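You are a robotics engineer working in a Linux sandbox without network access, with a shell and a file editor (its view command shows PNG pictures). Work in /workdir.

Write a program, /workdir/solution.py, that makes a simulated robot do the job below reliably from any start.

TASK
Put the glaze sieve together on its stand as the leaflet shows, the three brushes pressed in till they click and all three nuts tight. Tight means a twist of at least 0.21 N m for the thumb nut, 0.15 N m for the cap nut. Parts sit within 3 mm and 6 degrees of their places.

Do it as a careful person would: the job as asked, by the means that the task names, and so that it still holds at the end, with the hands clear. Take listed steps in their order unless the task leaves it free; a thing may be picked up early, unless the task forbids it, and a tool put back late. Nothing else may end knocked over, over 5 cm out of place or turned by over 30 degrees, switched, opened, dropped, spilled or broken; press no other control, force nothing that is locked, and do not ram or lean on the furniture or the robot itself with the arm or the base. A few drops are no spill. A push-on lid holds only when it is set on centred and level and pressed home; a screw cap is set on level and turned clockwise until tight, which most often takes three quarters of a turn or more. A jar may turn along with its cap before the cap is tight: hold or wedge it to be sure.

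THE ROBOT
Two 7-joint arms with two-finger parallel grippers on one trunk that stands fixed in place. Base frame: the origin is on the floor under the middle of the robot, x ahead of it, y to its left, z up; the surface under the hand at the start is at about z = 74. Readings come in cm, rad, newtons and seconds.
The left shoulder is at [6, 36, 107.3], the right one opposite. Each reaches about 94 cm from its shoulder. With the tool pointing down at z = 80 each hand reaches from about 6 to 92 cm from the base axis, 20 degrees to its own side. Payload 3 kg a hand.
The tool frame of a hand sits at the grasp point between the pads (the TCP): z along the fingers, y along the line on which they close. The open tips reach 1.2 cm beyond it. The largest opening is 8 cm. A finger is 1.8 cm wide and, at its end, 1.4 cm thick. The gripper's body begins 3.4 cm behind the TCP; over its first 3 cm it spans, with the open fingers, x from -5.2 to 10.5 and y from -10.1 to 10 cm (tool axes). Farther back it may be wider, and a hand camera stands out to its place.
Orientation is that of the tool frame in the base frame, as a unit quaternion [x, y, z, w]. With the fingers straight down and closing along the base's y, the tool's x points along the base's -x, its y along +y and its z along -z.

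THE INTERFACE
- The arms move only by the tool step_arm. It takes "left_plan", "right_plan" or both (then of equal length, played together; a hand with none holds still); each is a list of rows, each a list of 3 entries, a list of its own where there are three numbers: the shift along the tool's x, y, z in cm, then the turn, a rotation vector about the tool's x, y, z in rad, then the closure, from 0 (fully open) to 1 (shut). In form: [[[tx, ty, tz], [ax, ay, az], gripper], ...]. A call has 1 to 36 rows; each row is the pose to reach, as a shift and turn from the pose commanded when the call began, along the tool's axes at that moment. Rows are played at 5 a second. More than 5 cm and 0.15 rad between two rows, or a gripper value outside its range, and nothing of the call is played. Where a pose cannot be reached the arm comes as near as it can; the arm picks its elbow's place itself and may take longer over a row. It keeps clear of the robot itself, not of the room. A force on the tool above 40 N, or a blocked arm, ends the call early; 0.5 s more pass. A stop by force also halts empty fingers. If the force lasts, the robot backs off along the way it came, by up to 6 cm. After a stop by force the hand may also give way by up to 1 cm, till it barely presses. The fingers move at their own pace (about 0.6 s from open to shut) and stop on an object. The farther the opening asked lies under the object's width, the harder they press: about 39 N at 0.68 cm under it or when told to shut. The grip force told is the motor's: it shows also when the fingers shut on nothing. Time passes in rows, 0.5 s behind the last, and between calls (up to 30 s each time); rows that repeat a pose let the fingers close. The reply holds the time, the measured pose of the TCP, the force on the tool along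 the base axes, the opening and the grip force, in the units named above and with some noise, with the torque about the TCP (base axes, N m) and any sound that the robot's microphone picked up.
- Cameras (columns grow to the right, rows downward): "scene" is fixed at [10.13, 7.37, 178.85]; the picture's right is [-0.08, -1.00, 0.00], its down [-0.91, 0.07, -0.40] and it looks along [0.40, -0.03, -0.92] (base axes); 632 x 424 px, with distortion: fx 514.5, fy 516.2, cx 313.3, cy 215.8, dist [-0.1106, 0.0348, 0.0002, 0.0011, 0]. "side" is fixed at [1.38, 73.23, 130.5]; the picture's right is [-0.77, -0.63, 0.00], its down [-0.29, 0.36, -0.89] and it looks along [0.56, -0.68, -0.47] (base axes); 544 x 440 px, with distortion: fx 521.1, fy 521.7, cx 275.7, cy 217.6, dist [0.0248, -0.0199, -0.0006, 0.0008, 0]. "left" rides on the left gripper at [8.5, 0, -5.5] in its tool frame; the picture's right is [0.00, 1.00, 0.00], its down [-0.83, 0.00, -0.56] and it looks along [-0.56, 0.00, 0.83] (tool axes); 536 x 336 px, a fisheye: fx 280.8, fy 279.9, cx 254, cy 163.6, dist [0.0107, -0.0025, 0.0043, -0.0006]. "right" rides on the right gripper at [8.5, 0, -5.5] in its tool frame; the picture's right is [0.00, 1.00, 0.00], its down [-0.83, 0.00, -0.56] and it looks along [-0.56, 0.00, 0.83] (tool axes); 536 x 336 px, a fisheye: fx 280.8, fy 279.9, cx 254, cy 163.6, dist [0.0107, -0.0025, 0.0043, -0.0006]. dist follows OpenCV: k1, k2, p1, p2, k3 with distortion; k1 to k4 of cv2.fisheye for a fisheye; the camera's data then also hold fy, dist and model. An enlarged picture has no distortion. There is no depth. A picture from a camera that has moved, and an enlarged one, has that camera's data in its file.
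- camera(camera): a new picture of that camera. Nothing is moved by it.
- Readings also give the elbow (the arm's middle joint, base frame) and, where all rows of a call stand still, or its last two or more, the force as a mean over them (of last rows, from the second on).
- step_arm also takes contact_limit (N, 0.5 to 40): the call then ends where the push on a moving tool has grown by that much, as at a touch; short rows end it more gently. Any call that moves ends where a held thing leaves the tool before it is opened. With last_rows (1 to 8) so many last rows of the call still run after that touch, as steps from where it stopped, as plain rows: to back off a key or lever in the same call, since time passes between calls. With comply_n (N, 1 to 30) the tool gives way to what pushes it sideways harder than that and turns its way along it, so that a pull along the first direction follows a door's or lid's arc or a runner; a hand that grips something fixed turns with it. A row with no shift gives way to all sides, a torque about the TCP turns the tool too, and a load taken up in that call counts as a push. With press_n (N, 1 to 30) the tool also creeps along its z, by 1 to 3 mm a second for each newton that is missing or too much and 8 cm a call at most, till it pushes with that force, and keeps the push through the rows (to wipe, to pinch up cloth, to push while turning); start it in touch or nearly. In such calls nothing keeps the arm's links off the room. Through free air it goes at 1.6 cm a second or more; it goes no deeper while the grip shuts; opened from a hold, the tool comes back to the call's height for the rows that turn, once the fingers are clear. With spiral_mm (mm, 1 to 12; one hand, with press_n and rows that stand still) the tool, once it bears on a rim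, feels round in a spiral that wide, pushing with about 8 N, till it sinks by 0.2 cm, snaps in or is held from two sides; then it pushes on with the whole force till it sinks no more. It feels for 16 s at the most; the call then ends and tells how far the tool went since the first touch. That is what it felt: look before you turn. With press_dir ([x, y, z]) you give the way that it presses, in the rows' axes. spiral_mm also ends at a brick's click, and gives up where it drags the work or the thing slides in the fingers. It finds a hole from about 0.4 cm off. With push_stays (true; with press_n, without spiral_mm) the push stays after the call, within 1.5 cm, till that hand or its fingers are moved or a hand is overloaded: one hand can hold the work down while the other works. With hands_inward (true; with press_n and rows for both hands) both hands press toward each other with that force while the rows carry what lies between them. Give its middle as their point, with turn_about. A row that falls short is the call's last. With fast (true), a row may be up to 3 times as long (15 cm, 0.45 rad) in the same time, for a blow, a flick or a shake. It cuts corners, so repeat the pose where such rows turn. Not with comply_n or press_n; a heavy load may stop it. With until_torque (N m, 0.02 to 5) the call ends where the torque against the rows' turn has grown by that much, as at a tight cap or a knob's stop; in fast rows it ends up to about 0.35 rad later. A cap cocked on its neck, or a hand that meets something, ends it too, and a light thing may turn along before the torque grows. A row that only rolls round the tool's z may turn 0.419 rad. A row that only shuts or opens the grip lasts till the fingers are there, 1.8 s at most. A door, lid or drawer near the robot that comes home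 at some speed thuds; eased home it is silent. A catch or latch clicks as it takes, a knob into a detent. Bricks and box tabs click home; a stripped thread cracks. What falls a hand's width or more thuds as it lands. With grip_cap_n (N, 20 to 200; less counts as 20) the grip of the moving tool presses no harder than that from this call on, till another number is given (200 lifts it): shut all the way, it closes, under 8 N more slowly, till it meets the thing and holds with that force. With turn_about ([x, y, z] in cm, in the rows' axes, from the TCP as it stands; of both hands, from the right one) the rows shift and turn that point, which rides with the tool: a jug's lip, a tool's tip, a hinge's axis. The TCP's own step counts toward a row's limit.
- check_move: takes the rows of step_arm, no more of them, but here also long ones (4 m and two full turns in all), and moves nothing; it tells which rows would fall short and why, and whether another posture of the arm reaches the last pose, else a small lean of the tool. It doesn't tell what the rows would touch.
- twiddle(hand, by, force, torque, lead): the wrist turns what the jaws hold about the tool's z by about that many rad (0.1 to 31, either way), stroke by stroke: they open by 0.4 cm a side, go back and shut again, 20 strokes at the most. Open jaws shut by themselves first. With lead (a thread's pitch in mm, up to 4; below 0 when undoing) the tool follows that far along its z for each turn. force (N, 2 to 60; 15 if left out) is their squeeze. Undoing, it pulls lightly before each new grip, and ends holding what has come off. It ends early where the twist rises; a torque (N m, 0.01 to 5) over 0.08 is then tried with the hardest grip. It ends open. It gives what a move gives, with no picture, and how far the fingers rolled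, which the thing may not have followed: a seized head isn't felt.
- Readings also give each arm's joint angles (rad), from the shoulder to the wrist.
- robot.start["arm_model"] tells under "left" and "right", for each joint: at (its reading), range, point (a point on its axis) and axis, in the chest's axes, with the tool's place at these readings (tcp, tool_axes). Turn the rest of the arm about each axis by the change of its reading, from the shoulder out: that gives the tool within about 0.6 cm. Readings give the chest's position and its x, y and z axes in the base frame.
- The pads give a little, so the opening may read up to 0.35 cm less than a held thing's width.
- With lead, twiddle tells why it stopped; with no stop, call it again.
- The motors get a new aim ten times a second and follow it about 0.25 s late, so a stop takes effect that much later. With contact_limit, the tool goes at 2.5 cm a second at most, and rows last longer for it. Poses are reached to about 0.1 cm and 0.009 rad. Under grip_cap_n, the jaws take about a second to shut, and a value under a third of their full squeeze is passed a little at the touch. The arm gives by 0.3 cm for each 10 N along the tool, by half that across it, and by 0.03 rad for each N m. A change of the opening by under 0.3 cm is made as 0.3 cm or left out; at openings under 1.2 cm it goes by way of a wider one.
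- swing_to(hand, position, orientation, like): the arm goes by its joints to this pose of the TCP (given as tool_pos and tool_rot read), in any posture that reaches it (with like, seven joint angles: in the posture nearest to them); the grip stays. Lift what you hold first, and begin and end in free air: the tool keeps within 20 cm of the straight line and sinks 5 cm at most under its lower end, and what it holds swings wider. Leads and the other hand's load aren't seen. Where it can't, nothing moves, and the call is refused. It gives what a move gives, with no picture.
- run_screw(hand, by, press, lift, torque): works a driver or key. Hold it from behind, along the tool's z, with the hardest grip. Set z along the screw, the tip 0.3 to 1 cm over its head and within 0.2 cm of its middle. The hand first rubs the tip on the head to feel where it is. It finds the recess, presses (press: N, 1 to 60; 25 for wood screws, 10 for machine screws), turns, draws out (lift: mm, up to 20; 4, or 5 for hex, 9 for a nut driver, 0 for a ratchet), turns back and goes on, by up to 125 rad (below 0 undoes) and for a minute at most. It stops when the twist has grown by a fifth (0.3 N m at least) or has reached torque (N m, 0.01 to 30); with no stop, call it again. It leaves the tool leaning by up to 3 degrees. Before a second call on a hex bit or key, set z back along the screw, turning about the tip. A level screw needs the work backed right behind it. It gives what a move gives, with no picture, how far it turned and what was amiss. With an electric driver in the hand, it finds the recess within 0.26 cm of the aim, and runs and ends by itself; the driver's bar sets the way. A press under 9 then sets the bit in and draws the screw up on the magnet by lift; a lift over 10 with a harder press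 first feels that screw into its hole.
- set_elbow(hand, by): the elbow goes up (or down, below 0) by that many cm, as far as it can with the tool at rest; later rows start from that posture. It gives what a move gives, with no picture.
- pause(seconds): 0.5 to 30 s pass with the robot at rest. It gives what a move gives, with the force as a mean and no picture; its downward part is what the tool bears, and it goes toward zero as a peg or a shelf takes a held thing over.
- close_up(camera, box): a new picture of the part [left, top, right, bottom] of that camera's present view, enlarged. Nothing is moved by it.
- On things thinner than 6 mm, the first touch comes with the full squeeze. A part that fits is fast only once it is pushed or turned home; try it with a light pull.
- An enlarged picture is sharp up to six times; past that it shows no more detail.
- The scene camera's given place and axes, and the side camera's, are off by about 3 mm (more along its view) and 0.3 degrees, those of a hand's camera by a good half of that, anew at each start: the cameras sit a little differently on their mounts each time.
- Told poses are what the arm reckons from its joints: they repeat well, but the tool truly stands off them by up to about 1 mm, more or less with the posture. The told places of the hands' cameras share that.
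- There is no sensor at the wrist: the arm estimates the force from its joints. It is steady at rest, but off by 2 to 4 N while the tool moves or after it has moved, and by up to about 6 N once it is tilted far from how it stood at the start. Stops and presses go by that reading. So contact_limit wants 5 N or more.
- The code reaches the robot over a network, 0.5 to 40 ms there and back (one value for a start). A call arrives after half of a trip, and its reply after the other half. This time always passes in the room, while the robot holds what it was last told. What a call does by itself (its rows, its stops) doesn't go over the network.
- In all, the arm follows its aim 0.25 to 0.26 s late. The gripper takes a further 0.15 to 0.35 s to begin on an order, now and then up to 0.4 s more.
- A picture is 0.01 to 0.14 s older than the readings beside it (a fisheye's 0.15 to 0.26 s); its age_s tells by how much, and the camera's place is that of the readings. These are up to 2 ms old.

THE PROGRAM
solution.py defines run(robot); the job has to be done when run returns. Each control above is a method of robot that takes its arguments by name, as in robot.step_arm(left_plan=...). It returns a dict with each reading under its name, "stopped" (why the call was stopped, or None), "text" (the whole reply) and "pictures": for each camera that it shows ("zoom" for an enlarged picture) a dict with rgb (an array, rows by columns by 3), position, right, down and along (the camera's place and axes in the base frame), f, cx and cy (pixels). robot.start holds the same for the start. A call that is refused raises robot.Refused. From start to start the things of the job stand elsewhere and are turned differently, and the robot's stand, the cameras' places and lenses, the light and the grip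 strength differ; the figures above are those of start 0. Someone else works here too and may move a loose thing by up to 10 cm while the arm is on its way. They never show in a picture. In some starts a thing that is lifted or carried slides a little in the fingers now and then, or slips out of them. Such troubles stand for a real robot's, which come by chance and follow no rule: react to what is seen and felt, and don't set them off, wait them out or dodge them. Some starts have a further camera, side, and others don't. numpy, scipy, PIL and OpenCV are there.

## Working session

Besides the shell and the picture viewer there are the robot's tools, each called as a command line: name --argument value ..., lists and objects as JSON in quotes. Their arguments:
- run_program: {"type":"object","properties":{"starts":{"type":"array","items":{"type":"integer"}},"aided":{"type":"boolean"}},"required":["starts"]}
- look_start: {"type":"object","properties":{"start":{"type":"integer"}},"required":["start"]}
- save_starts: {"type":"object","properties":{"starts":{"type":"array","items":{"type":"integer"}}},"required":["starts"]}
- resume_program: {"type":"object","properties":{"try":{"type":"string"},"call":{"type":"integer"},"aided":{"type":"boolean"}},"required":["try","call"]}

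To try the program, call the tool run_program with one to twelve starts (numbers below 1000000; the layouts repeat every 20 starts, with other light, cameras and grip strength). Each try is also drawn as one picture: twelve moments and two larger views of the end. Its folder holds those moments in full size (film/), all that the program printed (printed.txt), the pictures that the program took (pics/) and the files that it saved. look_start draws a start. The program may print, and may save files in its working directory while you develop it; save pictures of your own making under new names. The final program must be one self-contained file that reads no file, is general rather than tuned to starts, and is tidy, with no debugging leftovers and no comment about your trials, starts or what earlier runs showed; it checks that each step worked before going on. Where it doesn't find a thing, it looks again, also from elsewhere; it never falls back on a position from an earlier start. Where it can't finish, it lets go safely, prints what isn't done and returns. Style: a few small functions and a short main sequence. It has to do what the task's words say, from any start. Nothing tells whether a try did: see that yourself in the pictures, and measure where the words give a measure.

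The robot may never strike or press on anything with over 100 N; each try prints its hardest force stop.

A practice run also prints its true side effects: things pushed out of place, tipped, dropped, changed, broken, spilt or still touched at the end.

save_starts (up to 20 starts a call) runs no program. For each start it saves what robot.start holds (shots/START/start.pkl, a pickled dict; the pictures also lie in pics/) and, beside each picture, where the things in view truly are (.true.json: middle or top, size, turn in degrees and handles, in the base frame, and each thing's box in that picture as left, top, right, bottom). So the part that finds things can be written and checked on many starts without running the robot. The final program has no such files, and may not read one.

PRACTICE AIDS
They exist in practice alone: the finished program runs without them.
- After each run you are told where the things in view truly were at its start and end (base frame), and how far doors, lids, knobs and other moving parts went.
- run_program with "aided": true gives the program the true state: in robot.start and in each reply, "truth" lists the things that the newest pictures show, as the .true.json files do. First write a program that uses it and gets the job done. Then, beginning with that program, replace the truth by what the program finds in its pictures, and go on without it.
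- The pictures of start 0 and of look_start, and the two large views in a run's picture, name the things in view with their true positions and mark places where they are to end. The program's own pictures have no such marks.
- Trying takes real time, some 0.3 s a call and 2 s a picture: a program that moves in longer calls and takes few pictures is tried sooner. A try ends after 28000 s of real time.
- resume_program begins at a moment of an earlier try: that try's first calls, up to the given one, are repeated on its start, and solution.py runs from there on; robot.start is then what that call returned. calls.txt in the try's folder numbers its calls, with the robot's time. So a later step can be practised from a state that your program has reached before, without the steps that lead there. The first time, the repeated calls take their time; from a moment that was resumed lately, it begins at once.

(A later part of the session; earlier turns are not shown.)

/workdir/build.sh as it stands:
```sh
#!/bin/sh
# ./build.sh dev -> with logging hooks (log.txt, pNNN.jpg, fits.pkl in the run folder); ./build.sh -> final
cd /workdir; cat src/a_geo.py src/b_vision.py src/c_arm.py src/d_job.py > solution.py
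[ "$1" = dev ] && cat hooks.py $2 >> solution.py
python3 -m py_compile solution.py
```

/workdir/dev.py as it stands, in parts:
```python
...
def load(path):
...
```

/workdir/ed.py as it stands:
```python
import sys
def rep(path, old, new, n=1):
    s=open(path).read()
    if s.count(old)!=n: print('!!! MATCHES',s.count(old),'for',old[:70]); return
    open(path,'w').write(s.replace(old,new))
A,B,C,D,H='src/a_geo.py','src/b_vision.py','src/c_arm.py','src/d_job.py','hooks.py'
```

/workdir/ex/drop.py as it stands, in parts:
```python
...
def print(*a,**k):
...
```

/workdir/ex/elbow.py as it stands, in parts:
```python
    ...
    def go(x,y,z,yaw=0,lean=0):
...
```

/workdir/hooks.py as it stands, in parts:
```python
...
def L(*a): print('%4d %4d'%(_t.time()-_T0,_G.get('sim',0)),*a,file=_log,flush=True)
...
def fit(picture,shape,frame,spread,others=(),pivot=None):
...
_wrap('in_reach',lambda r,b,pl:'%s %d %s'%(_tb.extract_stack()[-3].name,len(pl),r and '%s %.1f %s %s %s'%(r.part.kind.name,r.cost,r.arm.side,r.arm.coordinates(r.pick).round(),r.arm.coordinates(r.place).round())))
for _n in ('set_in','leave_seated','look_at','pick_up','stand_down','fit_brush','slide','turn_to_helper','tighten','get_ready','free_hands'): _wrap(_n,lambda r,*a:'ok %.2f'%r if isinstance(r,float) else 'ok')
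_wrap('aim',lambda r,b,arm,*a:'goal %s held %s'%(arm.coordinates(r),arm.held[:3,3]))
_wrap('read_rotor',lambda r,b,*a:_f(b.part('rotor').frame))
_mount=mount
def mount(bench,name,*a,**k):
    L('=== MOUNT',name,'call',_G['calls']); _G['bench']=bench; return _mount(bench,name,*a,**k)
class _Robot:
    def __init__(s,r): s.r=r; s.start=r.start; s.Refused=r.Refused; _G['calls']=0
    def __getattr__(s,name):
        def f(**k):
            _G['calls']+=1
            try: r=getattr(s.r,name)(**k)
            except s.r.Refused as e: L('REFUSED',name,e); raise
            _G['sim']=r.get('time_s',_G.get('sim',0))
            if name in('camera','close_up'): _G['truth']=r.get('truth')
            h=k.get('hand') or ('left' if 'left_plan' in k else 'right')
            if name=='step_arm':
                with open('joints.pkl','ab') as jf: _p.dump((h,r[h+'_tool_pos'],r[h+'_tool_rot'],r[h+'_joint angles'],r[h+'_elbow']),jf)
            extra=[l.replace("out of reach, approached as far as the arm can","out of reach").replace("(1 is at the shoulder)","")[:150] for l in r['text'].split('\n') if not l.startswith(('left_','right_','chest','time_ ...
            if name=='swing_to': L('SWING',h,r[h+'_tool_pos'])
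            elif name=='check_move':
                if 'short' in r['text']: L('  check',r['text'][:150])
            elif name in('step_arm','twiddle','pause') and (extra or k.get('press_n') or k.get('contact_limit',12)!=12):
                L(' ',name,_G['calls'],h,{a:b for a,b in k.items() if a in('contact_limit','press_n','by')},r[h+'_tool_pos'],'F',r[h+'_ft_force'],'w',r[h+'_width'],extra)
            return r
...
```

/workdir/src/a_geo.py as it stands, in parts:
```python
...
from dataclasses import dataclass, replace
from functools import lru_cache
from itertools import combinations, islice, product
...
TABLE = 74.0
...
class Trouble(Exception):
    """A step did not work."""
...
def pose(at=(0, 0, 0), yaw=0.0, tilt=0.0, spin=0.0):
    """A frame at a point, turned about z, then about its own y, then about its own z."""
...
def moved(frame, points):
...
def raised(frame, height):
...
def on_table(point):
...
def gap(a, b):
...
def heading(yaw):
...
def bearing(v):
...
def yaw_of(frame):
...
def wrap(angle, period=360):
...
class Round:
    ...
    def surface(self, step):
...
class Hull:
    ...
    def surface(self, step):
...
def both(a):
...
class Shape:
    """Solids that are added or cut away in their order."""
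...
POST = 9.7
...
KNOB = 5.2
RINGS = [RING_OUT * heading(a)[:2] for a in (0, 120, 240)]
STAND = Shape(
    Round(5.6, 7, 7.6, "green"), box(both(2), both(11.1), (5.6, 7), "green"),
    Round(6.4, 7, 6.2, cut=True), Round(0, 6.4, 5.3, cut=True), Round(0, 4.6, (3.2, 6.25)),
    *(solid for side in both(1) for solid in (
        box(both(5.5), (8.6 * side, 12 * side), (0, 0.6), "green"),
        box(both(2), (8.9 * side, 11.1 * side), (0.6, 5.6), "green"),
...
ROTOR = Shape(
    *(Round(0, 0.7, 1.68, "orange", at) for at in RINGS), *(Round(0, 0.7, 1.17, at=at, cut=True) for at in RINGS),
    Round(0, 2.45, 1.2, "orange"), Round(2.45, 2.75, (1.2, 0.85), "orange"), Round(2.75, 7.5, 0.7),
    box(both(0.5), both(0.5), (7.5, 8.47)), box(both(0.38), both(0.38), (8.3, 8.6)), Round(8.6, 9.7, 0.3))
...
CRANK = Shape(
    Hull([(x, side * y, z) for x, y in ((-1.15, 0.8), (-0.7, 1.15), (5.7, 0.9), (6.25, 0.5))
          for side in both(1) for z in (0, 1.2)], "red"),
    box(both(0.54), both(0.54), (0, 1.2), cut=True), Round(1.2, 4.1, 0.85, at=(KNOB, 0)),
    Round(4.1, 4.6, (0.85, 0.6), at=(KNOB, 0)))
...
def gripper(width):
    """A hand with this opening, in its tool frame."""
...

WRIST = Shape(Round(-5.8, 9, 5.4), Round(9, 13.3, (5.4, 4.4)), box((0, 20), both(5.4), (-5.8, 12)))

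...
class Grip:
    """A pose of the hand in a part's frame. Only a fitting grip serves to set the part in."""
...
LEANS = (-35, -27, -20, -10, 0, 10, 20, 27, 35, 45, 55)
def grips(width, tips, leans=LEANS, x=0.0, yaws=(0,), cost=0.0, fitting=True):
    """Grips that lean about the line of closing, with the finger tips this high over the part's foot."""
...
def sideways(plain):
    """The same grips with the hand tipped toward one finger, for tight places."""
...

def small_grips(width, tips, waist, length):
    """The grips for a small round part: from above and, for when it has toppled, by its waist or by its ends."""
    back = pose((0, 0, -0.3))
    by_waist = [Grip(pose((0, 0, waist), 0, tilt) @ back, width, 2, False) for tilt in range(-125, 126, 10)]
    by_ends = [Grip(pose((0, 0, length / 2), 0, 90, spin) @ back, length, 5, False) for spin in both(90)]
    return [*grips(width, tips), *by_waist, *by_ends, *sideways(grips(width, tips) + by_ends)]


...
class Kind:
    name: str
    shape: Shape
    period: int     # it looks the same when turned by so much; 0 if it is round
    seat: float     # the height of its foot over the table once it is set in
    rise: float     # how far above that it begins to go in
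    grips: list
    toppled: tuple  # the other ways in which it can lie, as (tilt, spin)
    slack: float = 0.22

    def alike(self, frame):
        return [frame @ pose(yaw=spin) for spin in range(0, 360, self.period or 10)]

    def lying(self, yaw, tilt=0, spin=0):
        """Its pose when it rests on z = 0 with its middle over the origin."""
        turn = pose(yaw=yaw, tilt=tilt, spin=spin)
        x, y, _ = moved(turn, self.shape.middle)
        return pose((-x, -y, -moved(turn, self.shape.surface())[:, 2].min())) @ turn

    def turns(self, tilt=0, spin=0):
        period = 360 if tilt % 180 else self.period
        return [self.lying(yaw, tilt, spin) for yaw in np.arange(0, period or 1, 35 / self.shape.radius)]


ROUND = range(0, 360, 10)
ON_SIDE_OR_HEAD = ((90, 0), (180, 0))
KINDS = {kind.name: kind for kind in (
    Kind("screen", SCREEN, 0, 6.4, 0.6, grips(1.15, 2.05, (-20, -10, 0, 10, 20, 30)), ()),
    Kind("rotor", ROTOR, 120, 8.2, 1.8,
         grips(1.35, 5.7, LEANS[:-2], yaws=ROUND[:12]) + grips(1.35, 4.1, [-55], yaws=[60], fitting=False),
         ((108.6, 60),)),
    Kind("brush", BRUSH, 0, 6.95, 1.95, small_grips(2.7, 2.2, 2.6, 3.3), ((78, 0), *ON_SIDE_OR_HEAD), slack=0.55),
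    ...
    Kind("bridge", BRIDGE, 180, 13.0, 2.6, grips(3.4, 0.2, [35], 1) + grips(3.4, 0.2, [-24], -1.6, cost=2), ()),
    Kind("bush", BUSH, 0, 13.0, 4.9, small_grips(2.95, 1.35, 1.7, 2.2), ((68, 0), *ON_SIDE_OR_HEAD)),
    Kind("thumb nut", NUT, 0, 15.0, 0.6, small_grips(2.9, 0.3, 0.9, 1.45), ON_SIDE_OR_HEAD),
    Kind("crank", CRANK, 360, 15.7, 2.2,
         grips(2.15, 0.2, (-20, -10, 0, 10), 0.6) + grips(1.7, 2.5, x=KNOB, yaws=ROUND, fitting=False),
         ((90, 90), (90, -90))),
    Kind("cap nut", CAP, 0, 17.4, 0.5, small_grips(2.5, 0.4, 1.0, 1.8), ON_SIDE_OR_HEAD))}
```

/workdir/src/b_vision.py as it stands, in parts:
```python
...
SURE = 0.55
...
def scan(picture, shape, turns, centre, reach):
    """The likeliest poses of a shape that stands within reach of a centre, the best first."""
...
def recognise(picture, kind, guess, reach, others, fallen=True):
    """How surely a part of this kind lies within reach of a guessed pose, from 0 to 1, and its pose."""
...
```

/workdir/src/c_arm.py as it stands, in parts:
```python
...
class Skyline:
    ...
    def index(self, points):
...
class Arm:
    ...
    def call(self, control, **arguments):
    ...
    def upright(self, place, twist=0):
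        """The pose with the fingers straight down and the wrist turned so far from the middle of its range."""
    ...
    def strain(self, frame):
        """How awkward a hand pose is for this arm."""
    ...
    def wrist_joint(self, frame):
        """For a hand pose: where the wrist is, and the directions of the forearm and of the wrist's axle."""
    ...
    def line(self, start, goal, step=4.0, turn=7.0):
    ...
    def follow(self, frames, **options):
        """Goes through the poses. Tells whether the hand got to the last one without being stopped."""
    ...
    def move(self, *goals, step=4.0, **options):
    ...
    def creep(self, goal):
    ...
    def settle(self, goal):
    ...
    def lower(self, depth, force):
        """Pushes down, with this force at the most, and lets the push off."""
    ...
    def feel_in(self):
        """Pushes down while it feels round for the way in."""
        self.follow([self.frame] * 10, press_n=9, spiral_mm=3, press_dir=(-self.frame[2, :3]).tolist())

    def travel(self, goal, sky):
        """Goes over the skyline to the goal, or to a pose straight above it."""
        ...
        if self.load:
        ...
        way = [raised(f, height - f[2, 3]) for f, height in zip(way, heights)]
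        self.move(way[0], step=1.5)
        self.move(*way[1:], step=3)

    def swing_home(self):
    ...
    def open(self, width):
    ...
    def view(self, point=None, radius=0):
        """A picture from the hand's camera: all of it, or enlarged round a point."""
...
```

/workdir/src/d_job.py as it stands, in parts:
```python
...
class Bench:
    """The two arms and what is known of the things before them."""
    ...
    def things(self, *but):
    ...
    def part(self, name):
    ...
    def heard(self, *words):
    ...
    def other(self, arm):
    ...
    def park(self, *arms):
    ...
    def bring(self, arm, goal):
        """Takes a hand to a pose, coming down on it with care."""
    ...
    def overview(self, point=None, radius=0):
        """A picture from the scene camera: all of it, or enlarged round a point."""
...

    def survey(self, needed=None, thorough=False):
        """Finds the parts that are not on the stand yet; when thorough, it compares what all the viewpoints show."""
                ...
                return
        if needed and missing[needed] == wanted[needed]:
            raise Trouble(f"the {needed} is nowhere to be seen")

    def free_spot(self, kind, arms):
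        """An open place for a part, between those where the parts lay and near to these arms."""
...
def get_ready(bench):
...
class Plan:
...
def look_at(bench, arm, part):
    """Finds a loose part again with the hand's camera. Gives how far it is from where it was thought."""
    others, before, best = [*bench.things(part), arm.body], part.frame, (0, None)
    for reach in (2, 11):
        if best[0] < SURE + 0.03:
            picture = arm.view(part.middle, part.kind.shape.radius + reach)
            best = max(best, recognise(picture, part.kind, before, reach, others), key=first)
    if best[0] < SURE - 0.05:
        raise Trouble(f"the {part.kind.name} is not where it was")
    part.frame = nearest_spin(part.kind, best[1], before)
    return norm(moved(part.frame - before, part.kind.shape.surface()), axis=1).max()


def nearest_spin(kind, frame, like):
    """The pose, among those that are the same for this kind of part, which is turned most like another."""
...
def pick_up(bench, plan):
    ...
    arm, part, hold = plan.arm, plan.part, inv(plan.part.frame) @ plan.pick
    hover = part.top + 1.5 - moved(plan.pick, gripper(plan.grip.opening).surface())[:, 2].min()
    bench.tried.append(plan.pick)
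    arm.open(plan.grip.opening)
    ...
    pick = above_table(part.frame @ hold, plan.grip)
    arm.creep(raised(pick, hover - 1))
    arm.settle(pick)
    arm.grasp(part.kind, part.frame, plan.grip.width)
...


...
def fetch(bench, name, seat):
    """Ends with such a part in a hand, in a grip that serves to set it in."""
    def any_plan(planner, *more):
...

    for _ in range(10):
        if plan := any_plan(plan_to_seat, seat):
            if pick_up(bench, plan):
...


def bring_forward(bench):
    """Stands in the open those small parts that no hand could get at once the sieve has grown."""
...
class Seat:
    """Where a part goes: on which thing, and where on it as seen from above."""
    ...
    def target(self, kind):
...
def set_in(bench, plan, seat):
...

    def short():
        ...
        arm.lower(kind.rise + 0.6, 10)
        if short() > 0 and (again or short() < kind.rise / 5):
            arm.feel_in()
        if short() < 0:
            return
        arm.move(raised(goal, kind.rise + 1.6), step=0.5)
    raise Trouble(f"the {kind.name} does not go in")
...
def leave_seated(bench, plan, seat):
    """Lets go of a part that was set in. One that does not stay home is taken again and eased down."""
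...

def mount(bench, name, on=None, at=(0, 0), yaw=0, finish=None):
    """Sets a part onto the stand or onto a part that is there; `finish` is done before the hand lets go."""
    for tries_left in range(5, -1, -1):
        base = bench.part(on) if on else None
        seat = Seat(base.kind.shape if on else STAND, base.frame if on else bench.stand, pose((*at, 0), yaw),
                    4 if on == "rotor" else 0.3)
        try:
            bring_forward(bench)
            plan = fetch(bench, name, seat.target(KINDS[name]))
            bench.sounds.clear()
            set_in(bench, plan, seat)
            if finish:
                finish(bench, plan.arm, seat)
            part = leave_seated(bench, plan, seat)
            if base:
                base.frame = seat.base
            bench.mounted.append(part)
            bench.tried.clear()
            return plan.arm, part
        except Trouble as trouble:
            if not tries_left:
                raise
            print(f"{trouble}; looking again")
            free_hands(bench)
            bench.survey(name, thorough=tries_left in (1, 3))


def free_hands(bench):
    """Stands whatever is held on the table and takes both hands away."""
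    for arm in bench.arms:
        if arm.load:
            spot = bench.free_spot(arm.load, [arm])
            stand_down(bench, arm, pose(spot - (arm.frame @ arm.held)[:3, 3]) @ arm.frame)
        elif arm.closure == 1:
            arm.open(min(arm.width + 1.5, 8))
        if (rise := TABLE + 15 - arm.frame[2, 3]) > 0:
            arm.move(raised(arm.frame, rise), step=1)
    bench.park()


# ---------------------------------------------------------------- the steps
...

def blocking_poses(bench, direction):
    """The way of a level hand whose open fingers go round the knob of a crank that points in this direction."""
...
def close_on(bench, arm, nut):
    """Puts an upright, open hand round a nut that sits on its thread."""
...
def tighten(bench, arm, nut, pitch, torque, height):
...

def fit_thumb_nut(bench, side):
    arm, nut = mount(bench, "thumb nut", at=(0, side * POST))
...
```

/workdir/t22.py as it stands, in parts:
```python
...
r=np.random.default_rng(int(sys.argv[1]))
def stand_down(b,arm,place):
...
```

View /workdir/v/a.png

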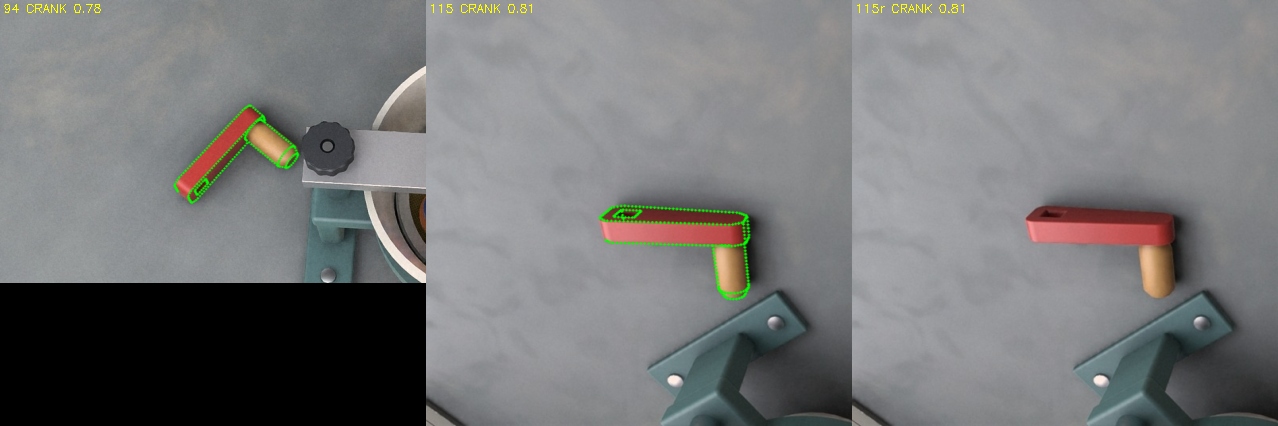

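```bash
cd /workdir && cp -r src src_035
python3 - <<'E'
from ed import *
rep(A,'''def small_grips(width, tips, waist, length):
    """The grips for a small round part: from above and, for when it has toppled, by its waist or by its ends."""
    back = pose((0, 0, -0.3))
    by_waist = [Grip(pose((0, 0, waist), 0, tilt) @ back, width, 2, False) for tilt in range(-125, 126, 10)]
    by_ends = [Grip(pose((0, 0, length / 2), 0, 90, spin) @ back, length, 5, False) for spin in both(90)]
    return [*grips(width, tips), *by_waist, *by_ends, *sideways(grips(width, tips) + by_ends)]
''','''def by_waist(width, height, x=0.0, yaws=(0,)):
    """Grips for a toppled part that close across its axis."""
    return [Grip(pose((x, 0, height), yaw, tilt) @ pose((0, 0, -0.3)), width, 2, False)
            for yaw in yaws for tilt in range(-125, 126, 10)]


def by_ends(length, x=0.0, yaws=(0,)):
    """Grips for a toppled part that close along its axis."""
    return [Grip(pose((x, 0, length / 2), yaw, 90, spin) @ pose((0, 0, -0.3)), length, 5, False)
            for yaw in yaws for spin in both(90)]


def small_grips(width, tips, waist, length):
    plain = grips(width, tips) + by_ends(length)
    return plain + sideways(plain) + by_waist(width, waist)
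''')
rep(A,'''         grips(1.35, 5.7, LEANS[:-2], yaws=ROUND[:12]) + grips(1.35, 4.1, [-55], yaws=[60], fitting=False),
         ((108.6, 60),)),''','''         grips(1.35, 5.7, LEANS[:-2], yaws=ROUND[:12]) + by_waist(1.35, 5.4, yaws=[60]), ((108.6, 60),)),''')
rep(A,'''x=KNOB, yaws=ROUND, fitting=False),
         ((90, 90), (90, -90))),''','''x=KNOB, yaws=ROUND, fitting=False)
         + by_waist(1.7, 3.2, KNOB, both(90)) + by_ends(1.2, 1.8, ROUND), ((90, 90), (90, -90))),''')
rep(A,'''    slack: float = 0.22
''','''    slack: float = 0.22  # how much higher it may stand when it is let go
    push: float = 9      # the force in N with which it is eased in
''')
rep(A,"((68, 0), *ON_SIDE_OR_HEAD)),","((68, 0), *ON_SIDE_OR_HEAD), push=20),")
rep(C,"press_n=9, spiral_mm","press_n=self.load.push, spiral_mm")
rep(C,'''        self.move(way[0], step=1.5)
        self.move(*way[1:], step=3)
''','''        for stretch, step in ((way[:1], 1.5), (way[1:], 3)):
            self.move(*stretch, step=step)
            self.raise_elbow()

    def raise_elbow(self):
        """Undoes the elbow's drift to the side, which brings the forearm down and the shoulder to its stop."""
        aside = heading(bearing(self.wrist_joint(self.frame)[0] - self.shoulder) + 90)
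        if abs((self.readings[self.side + "_elbow"] - self.shoulder) @ aside) > 7:
            self.call("set_elbow", hand=self.side, by=30)
''')
rep(D,'''    others, before, best = [*bench.things(part), arm.body], part.frame, (0, None)
    for reach in (2, 11):
        if best[0] < SURE + 0.03:
            picture = arm.view(part.middle, part.kind.shape.radius + reach)
            best = max(best, recognise(picture, part.kind, before, reach, others), key=first)
    if best[0] < SURE - 0.05:
        raise Trouble(f"the {part.kind.name} is not where it was")
    part.frame = nearest_spin(part.kind, best[1], before)
    return norm(moved(part.frame - before, part.kind.shape.surface()), axis=1).max()
''','''    kind, others, best = part.kind, [*bench.things(part), arm.body], (0, part.frame, 0)
    for reach in (2, 11):
        if best[0] < SURE + 0.03:
            sure, frame = recognise(arm.view(part.middle, kind.shape.radius + reach), kind, part.frame, reach, others)
            frame = nearest_spin(kind, frame, part.frame)
            shift = norm(moved(frame - part.frame, kind.shape.surface()), axis=1).max()
            best = max(best, (sure + 0.05 * (shift < 0.4), frame, shift), key=first)
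    sure, part.frame, shift = best
    if sure < SURE - 0.04:
        raise Trouble(f"the {kind.name} is not where it was")
    return shift
''')
rep(D,'''    hover = part.top + 1.5 - moved(plan.pick, gripper(plan.grip.opening).surface())[:, 2].min()
''','''    hover = max(part.top + 1.5 - moved(plan.pick, gripper(plan.grip.opening).surface())[:, 2].min(),
                TABLE + 9 - moved(plan.pick, HAND_CAMERA)[2])
''')
rep(D,"    arm.creep(raised(pick, hover - 1))\n","    arm.creep(raised(pick, hover - 1))\n")
rep(A,'''WRIST = Shape(''','''HAND_CAMERA = (8.5, 0, -5.5)
WRIST = Shape(''')
rep(D,'''        if short() > 0 and (again or short() < kind.rise / 5):
            arm.feel_in()
        if short() < 0:
            return
''','''        if short() > 0 and (again or short() < kind.rise / 4):
            arm.feel_in()
        if short() < kind.rise / 6:
            return
''')
s=open(D).read()
a=s.index('def mount(bench'); b=s.index('def blocking_poses')
s=s[:a]+'''def mount(bench, name, on=None, at=(0, 0), yaw=0, finish=None):
    """Sets a part onto the stand or onto a part that is there; `finish` is done before the hand lets go."""
    base = bench.part(on) if on else None
    seat = Seat(base.kind.shape if on else STAND, base.frame if on else bench.stand, pose((*at, 0), yaw),
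                4 if on == "rotor" else 0.3)
    bring_forward(bench)
    plan = fetch(bench, name, seat.target(KINDS[name]))
    bench.sounds.clear()
    set_in(bench, plan, seat)
    if finish:
        finish(bench, plan.arm, seat)
    bench.mounted.append(leave_seated(bench, plan, seat))
    bench.tried.clear()
    if base:
        base.frame = seat.base


def put_away(bench, arm):
    """Stands the held part in the open; where the straight way fails, it goes round by the arm's home."""
    place = pose(bench.free_spot(arm.load, [arm]) - (arm.frame @ arm.held)[:3, 3]) @ arm.frame
    for _ in range(3):
        with suppress(Trouble):
            stand_down(bench, arm, place)
        if not arm.load:
            return
        bench.park(arm)
    raise Trouble(f"the {arm.load.name} can't be put down")


def free_hands(bench):
    """Lets go of everything and takes both hands away."""
    for arm in bench.arms:
        if arm.load:
            put_away(bench, arm)
        if arm.closure == 1:
            arm.open(min(arm.width + 1.5, 8))
        if (rise := TABLE + 15 - arm.frame[2, 3]) > 0:
            arm.follow(arm.line(arm.frame, raised(arm.frame, rise), 1))
    bench.park()


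# ---------------------------------------------------------------- the steps

def mount_rotor(bench):
    mount(bench, "rotor", on="screen", yaw=yaw_of(bench.stand) + 60 - yaw_of(bench.part("screen").frame))


def press_brush(bench):
    """Presses the brush that was just set into its ring with the shut fingers, till it clicks.

    The upright hand backs the shaft meanwhile: else the rotor tips and the screen takes the push.
    """
    brush = bench.mounted[-1]
    outward = bearing(brush.middle - bench.part("rotor").frame[:3, 3])
    above = pose(brush.frame[:3, 3] + (0, 0, 5.25), outward, 190)
    arm = min(bench.arms, key=lambda arm: arm.strain(above) + 2 * (gap(arm.frame, above) > 15))
    arm.open(0)
    bench.bring(arm, above)
    for inward, force in ((0.25, 22), (0.4, 28), (0.1, 32), (0.55, 32), (0.25, 34)):
        if not bench.heard("snap", "click"):
            arm.settle(pose(above[:3, 3] - inward * heading(outward), outward, 180))
            arm.lower(2.5, force)
            arm.move(raised(arm.frame, 0.6), above, step=0.5)
    if not bench.heard("snap", "click"):
        raise Trouble("the brush does not click")


def read_rotor(bench, arm):
    """Measures how the rotor is turned, which its rings and its square tell together."""
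    rotor = bench.part("rotor")
    bench.bring(arm, bench.stand @ pose((0, 0, 22), 0, 180))
    picture = arm.view(rotor.middle, 7)
    others = [*bench.things(rotor), arm.body]
    fits = [fit(picture, ROTOR, rotor.frame @ pose(yaw=yaw), (0.1, 0.1, 0, 0, 0, 5), others) for yaw in range(0, 360, 15)]
    rotor.frame = max(fits, key=itemgetter(1))[0]


'''+s[b:]
a=s.index('def fit_thumb_nut')
s=s[:a]+'''def tighten_thumb_nut(bench):
    nut = bench.mounted[-1]
    arm = bench.arms[int(moved(inv(bench.stand), nut.middle)[1] < 0)]
    tighten(bench, arm, nut, pitch=1.25, torque=0.32, height=14.2)


def mount_crank(bench):
    arm = min(bench.arms, key=lambda arm: gap(arm.frame, bench.stand))
    read_rotor(bench, arm)
    mount(bench, "crank", on="rotor", yaw=-90, finish=turn_to_helper)


def crank_direction(bench):
    """Sees from above where the crank points."""
    bench.park()
    crank = bench.part("crank")
    axis = crank.frame[:3, 3]
    picture = bench.overview(axis, 9)
    for _, frame in scan(picture, CRANK, [pose(yaw=yaw) for yaw in range(0, 360, 5)], axis, 1)[:3]:
        frame, share = fit(picture, CRANK, frame, (0.2, 0.2, 0, 0, 0, 2))
        if share > 0.4:
            crank.frame = pose(axis, yaw_of(frame))
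            return yaw_of(frame)
    raise Trouble("the crank can't be made out on the shaft")


def tighten_cap_nut(bench):
    """One hand turns the cap nut while the other keeps the crank from turning along."""
    nut, direction = bench.part("cap nut"), crank_direction(bench)
    helper = bench.arms[int(wrap(direction - yaw_of(bench.stand)) < 0)]
    arm, way = bench.other(helper), blocking_poses(bench, direction)
    close_on(bench, arm, nut)
    helper.open(3.4)
    helper.move(*way[:3], step=2.5)
    try:
        helper.creep(way[3])
        helper.open(2.4)
        tighten(bench, arm, nut, pitch=1.0, torque=0.25, height=16.85)
    finally:
        helper.open(3.4)
        helper.move(way[2], step=1)
        helper.move(way[1], way[0], helper.home)


def point_crank(bench):
    """Turns the crank clockwise by the cap nut till it points to the right, as in the leaflet's view from above."""
    nut = bench.part("cap nut")
    arm = min(bench.arms, key=lambda arm: arm.strain(arm.upright(nut.middle)))
    for _ in range(3):
        turn = crank_direction(bench) - yaw_of(bench.stand) + 90
        if abs(wrap(turn)) < 5:
            return
        close_on(bench, arm, nut)
        arm.call("twiddle", hand=arm.side, by=max(float(np.radians(turn % 360 - 2)), 0.1), force=15)
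    raise Trouble("the crank does not point to the right")


STEPS = [
    ("screen", partial(mount, name="screen")),
    ("rotor", mount_rotor),
    *(step for n, ring in enumerate(RINGS, 1) for step in (
        (f"brush {n}", partial(mount, name="brush", on="rotor", at=ring)),
        (f"pressing brush {n} in", press_brush))),
    ("hopper", partial(mount, name="hopper", on="screen")),
    ("bridge", partial(mount, name="bridge", yaw=90)),
    ("bush", partial(mount, name="bush", on="bridge")),
    *(step for side, y in (("left", POST), ("right", -POST)) for step in (
        (f"{side} thumb nut", partial(mount, name="thumb nut", at=(0, y))),
        (f"tightening the {side} thumb nut", tighten_thumb_nut))),
    ("crank", mount_crank),
    ("cap nut", partial(mount, name="cap nut", on="rotor")),
    ("tightening the cap nut", tighten_cap_nut),
    ("turning the crank to the right", point_crank)]


def attempt(bench, step):
    """Does a step. After a mishap it lets go, looks where the parts are now and tries again."""
    for thorough in (False, False, True, False, True):
        try:
            return step(bench)
        except Trouble as trouble:
            print(f"{trouble}; looking again")
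        free_hands(bench)
        bench.survey(thorough)
    step(bench)


def run(robot):
    bench, to_do = Bench(robot), list(STEPS)
    try:
        get_ready(bench)
        while to_do:
            attempt(bench, to_do[0][1])
            to_do.pop(0)
        print("The sieve is together.")
    except (Trouble, robot.Refused) as trouble:
        print(f"Stopped: {trouble}. Not done: {', '.join(map(first, to_do))}.")
    with suppress(Trouble, robot.Refused):
        free_hands(bench)
'''
open(D,'w').write(s)
rep(A,"import lru_cache","import lru_cache, partial")
rep(D,"def survey(self, needed=None, thorough=False):","def survey(self, thorough=False):")
rep(D,'''        if needed and missing[needed] == wanted[needed]:
            raise Trouble(f"the {needed} is nowhere to be seen")
''','')
rep(D,'''    for _ in range(10):
        if plan := any_plan(plan_to_seat''','''    if all(part.kind.name != name for part in bench.loose):
        raise Trouble(f"the {name} is nowhere to be seen")
    for _ in range(10):
        if plan := any_plan(plan_to_seat''')
rep(H,"'fit_brush',","'press_brush','crank_direction',")
rep(H,'''_mount=mount
def mount(bench,name,*a,**k):
    L('=== MOUNT',name,'call',_G['calls']); _G['bench']=bench; return _mount(bench,name,*a,**k)
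''','''_attempt=attempt
def attempt(bench,step):
    L('=== MOUNT',next(n for n,s in STEPS if s is step),'call',_G['calls']); _G['bench']=bench; return _attempt(bench,step)
''')
rep(H,"            elif name=='check_move':","            elif name=='set_elbow': L('  elbow',h,r[h+'_tool_pos'],np.array(r[h+'_joint angles'][:3]))\n            elif name=='check_move':")
E
cat > ex/square.py <<'E'
def collect(bench):
    rotor=bench.part('rotor'); arm=min(bench.arms,key=lambda a:a.strain(a.upright(rotor.middle))); top=moved(rotor.frame,(0,0,8.3))
    arm.open(5)
    for tw,dx,h in ((0,0,20.5),(45,0,20.5),(90,0,20.5),(90,4,20.5),(20,3,22),(20,-3,20.5)):
        bench.bring(arm,arm.upright(on_table(top)+(0,0,h),tw*arm.sign)@pose((-dx,0,0)))
        fit(arm.view(top,2.2),ROTOR,rotor.frame,(0.1,0.1,0,0,0,5),[*bench.things(rotor),arm.body])
        fit(arm.view(rotor.middle,7),ROTOR,rotor.frame,(0.1,0.1,0,0,0,5),[*bench.things(rotor),arm.body])
STEPS=STEPS[:2]+STEPS[8:11]+[('collect',collect)]
E
./build.sh dev ex/square.py; export OMP_NUM_THREADS=1; python3 t22.py 1 rotor crank & python3 t22.py 2 rotor crank; wait
```

```text
16 rotor (108.6, 60) [-18. -23.] r54>-54 t0>r0 6s
9 rotor (108.6, 60) [-15. -20.] l-16>-16 t108>l-36>-36 t108>l54(9)>-54 t0>l0 31s
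10 rotor (108.6, 60) [-13. -21.] r54>-54 t0>l0 5s
9 rotor (108.6, 60) [-18. -17.] l54>-54 t0>l0 5s
15 rotor (108.6, 60) [-15. -12.] r-16>-16 t108>l54>-54 t0>r0 16s
9 crank (90, 90) [ 29. -34.] r-35(7)>55 t0>r0 0s
9 crank (90, 90) [ 24. -26.] r-35>-35 t89>r55>-35 t0>l0 0s
8 crank (90, -90) [ 7. 18.] l-5>-5 t89>r55>-35 t0>l0 0s
12 crank (90, -90) [  6. -32.] r-35>55 t0>r0 0s
5 rotor (108.6, 60) [ -9. -25.] r-26>-26 t108>r-16>-16 t108>l-6>-6 t108>l-16>-16 t108>l-16>-16 t108>l-16>-16 t108>l-16>-16 t108>l-16>-16 t108>l-16>-16 t108>l-16>-16 t108>FAIL 101s
4 rotor (108.6, 60) [  6. -25.] FAIL 5s
13 rotor (108.6, 60) [-11. -17.] l-6>-6 t108>l-26>-26 t108>l-26>-26 t108>l-26>-26 t108>l-26>-26 t108>l-26>-26 t108>l-26>-26 t108>l-26>-26 t108>l-26>-26 t108>l-26>-26 t108>FAIL 116s
7 crank (90, 90) [ 16. -29.] r-35(7)>55 t0>l0 0s
7 crank (90, 90) [ 20. -34.] r55>-35 t0>r0 0s
11 crank (90, -90) [-19. -22.] r-35>55 t0>l0 0s
13 crank (90, -90) [16. -1.] FAIL 0s
```

run_program --starts '[206,210,218,205,112,204,211,216]' --aided true

```text
start 206: the program ran to its end; ended at 453 s after 323 calls; force stops 0; side effects: none; picture: runs/037_start206/film.png
truly, at the start (base frame, cm): mesh screen middle [53.6, 22.3, 75.8], turned 107.0 degrees; brush rotor middle [45.3, -23.6, 78.9], turned 113.0 degrees; sieve hopper middle [86.7, 28.8, 77.0], turned 65.0 degrees; sieve bridge middle [64.4, -22.8, 74.6], turned -29.0 degrees; brass bush middle [71.0, -36.6, 75.1], turned 55.0 degrees; sieve crank middle [53.1, 5.7, 76.3], turned -177.0 degrees; sieve brush middle [76.4, 8.5, 75.7], turned -4.0 degrees; sieve brush middle [53.8, -3.5, 75.7], turned -127.0 degrees; sieve brush middle [75.8, -5.6, 75.7], turned 41.0 degrees; thumb nut middle [56.2, -12.1,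 74.7], turned 48.0 degrees; thumb nut middle [71.0, 29.9, 74.7], turned -104.0 degrees; cap nut middle [76.1, 13.3, 74.9], turned -59.0 degrees; catch bowl middle [65.3, 4.1, 76.3], turned -7.0 degrees
truly, at the end (base frame, cm): mesh screen middle [65.2, 4.0, 82.2], turned 101.0 degrees; brush rotor middle [64.5, 4.1, 87.1], turned 82.0 degrees; sieve hopper middle [65.2, 4.1, 84.0], turned 69.0 degrees; sieve bridge middle [65.3, 4.0, 87.6], turned 83.0 degrees; brass bush middle [65.4, 4.0, 88.3], turned 72.0 degrees; sieve crank middle [53.1, 5.7, 76.3], turned -177.0 degrees; sieve brush middle [49.6, -8.4, 75.7], turned -113.0 degrees; sieve brush middle [47.0, 0.7, 75.7], turned -106.0 degrees; sieve brush middle [75.8, -5.6, 75.7], turned 41.0 degrees; thumb nut middle [56.2, -12.1, 74.7], turned 48.0 degrees; thumb nut middle [71.0, 29.9, 74.7], turned -104.0 degrees; cap nut middle [49.9, -0.1, 74.9], turned -120.0 degrees
The sieve is together.
real 471 s

start 210: the program ran to its end; ended at 419 s after 318 calls; force stops 0; side effects: none; picture: runs/037_start210/film.png
truly, at the start (base frame, cm): mesh screen middle [49.1, 31.5, 75.8], turned -13.0 degrees; brush rotor middle [39.4, -20.0, 78.9], turned 61.0 degrees; sieve hopper middle [67.1, 18.9, 77.0], turned -16.0 degrees; sieve bridge middle [61.4, -20.9, 74.6], turned -180.0 degrees; brass bush middle [47.3, -26.6, 75.1], turned 155.0 degrees; sieve crank middle [72.9, -38.3, 76.3], turned -152.0 degrees; sieve brush middle [48.7, -32.1, 75.7], turned -120.0 degrees; sieve brush middle [72.4, -1.8, 75.7], turned -143.0 degrees; sieve brush middle [62.9, -38.3, 75.7], turned 79.0 degrees; thumb nut middle [44.0, 8.4, 74.7], turned 161.0 degrees; thumb nut middle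 [43.2, 1.0, 74.7], turned 123.0 degrees; cap nut middle [68.8, 4.2, 74.9], turned -27.0 degrees; catch bowl middle [57.4, -2.3, 76.3], turned -11.0 degrees
truly, at the end (base frame, cm): mesh screen middle [57.4, -2.4, 82.2], turned -25.0 degrees; brush rotor middle [56.5, -2.2, 87.1], turned 78.0 degrees; sieve hopper middle [57.3, -2.3, 84.0], turned -4.0 degrees; sieve bridge middle [57.3, -2.4, 87.6], turned 79.0 degrees; brass bush middle [57.2, -2.3, 88.6], turned -177.0 degrees; sieve crank middle [72.9, -38.3, 76.3], turned -152.0 degrees; sieve brush middle [48.7, -32.1, 75.7], turned -120.0 degrees; sieve brush middle [72.4, -1.8, 75.7], turned -143.0 degrees; sieve brush middle [62.9, -38.3, 75.7], turned 79.0 degrees; thumb nut middle [44.0, 8.4, 74.7], turned 161.0 degrees; thumb nut middle [43.2, 1.0, 74.7], turned 123.0 degrees; cap nut middle [42.1, -9.1, 74.9], turned -4.0 degrees
The sieve is together.
real 439 s

start 218: the program ran to its end; ended at 500 s after 342 calls; force stops 0; side effects: none; picture: runs/037_start218/film.png
truly, at the start (base frame, cm): mesh screen middle [63.4, 34.3, 75.8], turned 15.0 degrees; brush rotor middle [45.8, -16.2, 78.9], turned -94.0 degrees; sieve hopper middle [88.3, 26.2, 77.0], turned -80.0 degrees; sieve bridge middle [71.1, -35.7, 74.6], turned 92.0 degrees; brass bush middle [77.7, -9.9, 75.1], turned 123.0 degrees; sieve crank middle [81.5, 0.3, 76.3], turned 136.0 degrees; sieve brush middle [59.0, -36.6, 75.7], turned 93.0 degrees; sieve brush middle [48.9, -33.6, 75.7], turned 89.0 degrees; sieve brush middle [58.3, 9.0, 75.7], turned 142.0 degrees; thumb nut middle [52.3, 8.0, 74.7], turned 92.0 degrees; thumb nut middle [77.3, 12.2, 74.7], turned 138.0 degrees; cap nut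 middle [54.7, 1.2, 74.9], turned 15.0 degrees; catch bowl middle [67.8, 1.1, 76.3], turned -11.0 degrees
truly, at the end (base frame, cm): mesh screen middle [67.8, 1.2, 82.2], turned 14.0 degrees; brush rotor middle [68.1, 0.4, 87.1], turned -161.0 degrees; sieve hopper middle [67.9, 1.1, 84.0], turned -78.0 degrees; sieve bridge middle [67.9, 1.1, 87.6], turned 79.0 degrees; brass bush middle [67.9, 1.2, 88.1], turned 41.0 degrees; sieve crank middle [53.7, -12.3, 76.3], turned 120.0 degrees; sieve brush middle [59.0, -36.6, 75.7], turned 93.0 degrees; sieve brush middle [48.9, -33.6, 75.7], turned 89.0 degrees; sieve brush middle [58.3, 9.0, 75.7], turned 142.0 degrees; thumb nut middle [52.3, 8.0, 74.7], turned 92.0 degrees; thumb nut middle [57.9, 21.0, 74.7], turned -142.0 degrees; cap nut middle [54.7, 1.2, 74.9], turned 15.0 degrees
The sieve is together.
real 503 s

start 205: the program ran to its end; ended at 512 s after 372 calls; force stops 0; side effects: none; picture: runs/037_start205/film.png
truly, at the start (base frame, cm): mesh screen middle [51.7, 46.2, 75.8], turned -114.0 degrees; brush rotor middle [55.0, -12.0, 78.9], turned -59.0 degrees; sieve hopper middle [72.7, 34.9, 77.0], turned 111.0 degrees; sieve bridge middle [70.8, -29.8, 74.6], turned 143.0 degrees; brass bush middle [54.2, -22.2, 75.1], turned 115.0 degrees; sieve crank middle [78.2, 10.4, 76.3], turned 97.0 degrees; sieve brush middle [58.6, -2.2, 75.7], turned -8.0 degrees; sieve brush middle [48.2, 8.5, 75.7], turned -162.0 degrees; sieve brush middle [76.4, 1.7, 75.7], turned 42.0 degrees; thumb nut middle [53.6, 24.4, 74.7], turned -163.0 degrees; thumb nut middle [48.0, 25.4, 74.7], turned 31.0 degrees; cap nut middle [82.3, -8.3, 74.9], turned -55.0 degrees; catch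 bowl middle [66.7, 12.1, 76.3], turned 2.0 degrees
truly, at the end (base frame, cm): mesh screen middle [66.7, 12.1, 82.2], turned -132.0 degrees; brush rotor middle [67.1, 12.8, 87.1], turned -30.0 degrees; sieve hopper middle [66.6, 12.2, 84.0], turned 135.0 degrees; sieve bridge middle [66.7, 12.0, 87.6], turned -87.0 degrees; brass bush middle [66.7, 12.0, 88.2], turned 95.0 degrees; sieve crank middle [48.0, 16.9, 76.3], turned -180.0 degrees; sieve brush middle [58.6, -2.2, 75.7], turned -8.0 degrees; sieve brush middle [48.2, 8.5, 75.7], turned -162.0 degrees; sieve brush middle [51.1, 1.4, 75.7], turned 162.0 degrees; thumb nut middle [53.6, 24.4, 74.7], turned -163.0 degrees; thumb nut middle [48.0, 25.4, 74.7], turned 31.0 degrees; cap nut middle [82.3, -8.3, 74.9], turned -55.0 degrees
the crank is not where it was; looking again
The sieve is together.
real 573 s

start 112: the program ran to its end; ended at 388 s after 290 calls; force stops 0; side effects: none; picture: runs/037_start112/film.png
truly, at the start (base frame, cm): mesh screen middle [46.8, 28.5, 75.8], turned -151.0 degrees; brush rotor middle [40.3, -24.5, 78.9], turned -163.0 degrees; sieve hopper middle [66.3, 26.1, 77.0], turned 101.0 degrees; sieve bridge middle [75.4, -34.6, 74.6], turned -91.0 degrees; brass bush middle [47.2, -15.2, 75.1], turned -61.0 degrees; sieve crank middle [66.9, -29.4, 76.3], turned -20.0 degrees; sieve brush middle [73.4, -6.1, 75.7], turned 167.0 degrees; sieve brush middle [50.2, -25.7, 75.7], turned -34.0 degrees; sieve brush middle [55.0, -41.2, 75.7], turned 84.0 degrees; thumb nut middle [72.8, -0.6, 74.7], turned -18.0 degrees; thumb nut middle [41.8, -9.9, 74.7], turned -85.0 degrees; cap nut middle [49.5, -36.6, 74.9], turned 130.0 degrees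; catch bowl middle [61.0, -2.1, 76.3], turned -3.0 degrees
truly, at the end (base frame, cm): mesh screen middle [60.9, -2.0, 82.2], turned -154.0 degrees; brush rotor middle [61.3, -2.8, 87.1], turned -153.0 degrees; sieve hopper middle [60.9, -2.1, 84.0], turned 71.0 degrees; sieve bridge middle [60.9, -2.1, 87.6], turned -93.0 degrees; brass bush middle [60.8, -2.1, 88.1], turned -55.0 degrees; sieve crank middle [66.9, -29.4, 76.3], turned -20.0 degrees; sieve brush middle [73.4, -6.1, 75.7], turned 167.0 degrees; sieve brush middle [50.2, -25.7, 75.7], turned -34.0 degrees; sieve brush middle [55.0, -41.2, 75.7], turned 84.0 degrees; thumb nut middle [44.3, 9.1, 74.7], turned -138.0 degrees; thumb nut middle [41.8, -9.9, 74.7], turned -85.0 degrees; cap nut middle [49.5, -36.6, 74.9], turned 130.0 degrees
The sieve is together.
real 422 s

start 204: the program ran to its end; ended at 528 s after 401 calls; force stops 0; side effects: none; picture: runs/037_start204/film.png
truly, at the start (base frame, cm): mesh screen middle [63.2, 14.9, 75.8], turned 180.0 degrees; brush rotor middle [61.3, -38.4, 78.9], turned -45.0 degrees; sieve hopper middle [79.4, 4.9, 77.0], turned -104.0 degrees; sieve bridge middle [73.9, -40.4, 74.6], turned -87.0 degrees; brass bush middle [45.7, -51.1, 75.1], turned 153.0 degrees; sieve crank middle [46.7, -5.9, 76.3], turned -96.0 degrees; sieve brush middle [45.2, -22.5, 75.7], turned 6.0 degrees; sieve brush middle [53.1, -21.2, 75.7], turned 98.0 degrees; sieve brush middle [79.1, -23.8, 75.7], turned 178.0 degrees; thumb nut middle [74.0, -22.1, 74.7], turned -140.0 degrees; thumb nut middle [81.6, -8.1, 74.7], turned -87.0 degrees; cap nut middle [49.0, 12.1, 74.9], turned -9.0 degrees; catch bowl middle [63.8, -13.4, 76.3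], turned -12.0 degrees
truly, at the end (base frame, cm): mesh screen middle [63.7, -13.4, 82.2], turned -174.0 degrees; brush rotor middle [64.3, -12.8, 87.1], turned -44.0 degrees; sieve hopper middle [63.7, -13.3, 84.0], turned -83.0 degrees; sieve bridge middle [63.8, -13.4, 87.6], turned -102.0 degrees; brass bush middle [63.7, -13.4, 88.1], turned -165.0 degrees; sieve crank middle [46.7, -5.9, 76.3], turned -96.0 degrees; sieve brush middle [45.2, -22.5, 75.7], turned 6.0 degrees; sieve brush middle [53.1, -21.2, 75.7], turned 98.0 degrees; sieve brush middle [79.1, -23.8, 75.7], turned 178.0 degrees; thumb nut middle [74.0, -22.1, 74.7], turned -140.0 degrees; thumb nut middle [55.0, 4.8, 74.7], turned -157.0 degrees; cap nut middle [49.0, 12.1, 74.9], turned -9.0 degrees
the bush slipped out of the fingers; looking again
The sieve is together.
real 528 s

start 211: the program ran to its end; ended at 409 s after 286 calls; force stops 0; side effects: none; picture: runs/037_start211/film.png
truly, at the start (base frame, cm): mesh screen middle [48.5, 24.3, 75.8], turned -4.0 degrees; brush rotor middle [54.7, -33.2, 78.9], turned 140.0 degrees; sieve hopper middle [65.3, 28.7, 77.0], turned 99.0 degrees; sieve bridge middle [73.0, -24.2, 74.6], turned -53.0 degrees; brass bush middle [86.4, -18.4, 75.1], turned -94.0 degrees; sieve crank middle [52.4, -12.9, 76.3], turned -116.0 degrees; sieve brush middle [79.9, 18.5, 75.7], turned -163.0 degrees; sieve brush middle [53.3, 5.9, 75.7], turned -151.0 degrees; sieve brush middle [56.2, -21.0, 75.7], turned 47.0 degrees; thumb nut middle [42.3, 10.9, 74.7], turned -9.0 degrees; thumb nut middle [53.1, -1.5, 74.7], turned -179.0 degrees; cap nut middle [70.9, -8.6, 74.9], turned -55.0 degrees; catch bowl middle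 [63.0, 7.1, 76.3], turned 9.0 degrees
truly, at the end (base frame, cm): mesh screen middle [63.0, 7.2, 82.2], turned 6.0 degrees; brush rotor middle [62.2, 7.1, 87.1], turned 99.0 degrees; sieve hopper middle [63.0, 7.1, 84.0], turned 132.0 degrees; sieve bridge middle [63.0, 7.1, 87.6], turned 100.0 degrees; brass bush middle [63.0, 7.1, 88.1], turned -123.0 degrees; sieve crank middle [52.4, -12.9, 76.3], turned -116.0 degrees; sieve brush middle [79.9, 18.5, 75.7], turned -163.0 degrees; sieve brush middle [53.3, 5.9, 75.7], turned -151.0 degrees; sieve brush middle [56.2, -21.0, 75.7], turned 47.0 degrees; thumb nut middle [42.3, 10.9, 74.7], turned -9.0 degrees; thumb nut middle [53.1, -1.5, 74.7], turned -179.0 degrees; cap nut middle [70.9, -8.6, 74.9], turned -55.0 degrees
The sieve is together.
real 433 s

start 216: the program ran to its end; ended at 889 s after 818 calls; force stops 0; side effects: none; picture: runs/037_start216/film.png
truly, at the start (base frame, cm): mesh screen middle [36.8, 13.1, 75.8], turned 1.0 degrees; brush rotor middle [33.0, -23.1, 78.9], turned 126.0 degrees; sieve hopper middle [57.1, 23.2, 77.0], turned 9.0 degrees; sieve bridge middle [67.4, -14.8, 74.6], turned 86.0 degrees; brass bush middle [56.1, -24.9, 75.1], turned -145.0 degrees; sieve crank middle [63.0, -33.8, 76.3], turned 60.0 degrees; sieve brush middle [57.4, -18.4, 75.7], turned -10.0 degrees; sieve brush middle [43.9, -41.6, 75.7], turned -79.0 degrees; sieve brush middle [43.0, -25.5, 75.7], turned 127.0 degrees; thumb nut middle [67.6, 3.3, 74.7], turned 141.0 degrees; thumb nut middle [32.0, 2.7, 74.7], turned -166.0 degrees; cap nut middle [48.6, -19.9, 74.9], turned -1.0 degrees; leaflet middle [82.6, -8.0, 87.3], turned -93.0 degrees; catch bowl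 middle [51.3, -3.1, 76.3], turned -6.0 degrees
truly, at the end (base frame, cm): mesh screen middle [51.2, -3.1, 82.2], turned 15.0 degrees; brush rotor middle [51.6, -3.8, 87.1], turned -156.0 degrees; sieve hopper middle [51.2, -3.1, 84.0], turned -46.0 degrees; sieve bridge middle [64.7, -12.5, 74.6], turned 86.0 degrees; brass bush middle [56.1, -24.9, 75.1], turned -145.0 degrees; sieve crank middle [63.0, -33.8, 76.3], turned 60.0 degrees; sieve brush middle [57.4, -18.4, 75.7], turned -10.0 degrees; sieve brush middle [43.9, -41.6, 75.7], turned -79.0 degrees; sieve brush middle [43.0, -25.5, 75.7], turned 127.0 degrees; thumb nut middle [67.6, 3.3, 74.7], turned 141.0 degrees; thumb nut middle [32.0, 2.7, 74.7], turned -166.0 degrees; cap nut middle [48.6, -19.9, 74.9], turned -1.0 degrees
no hand can get at the bridge; looking again
no hand can get at the bridge; looking again
no hand can get at the bridge; looking again
no hand can get at the bridge; looking again
no hand can get at the bridge; looking again
Stopped: no hand can get at the bridge. Not done: bridge, bush, collect.
real 941 s
```

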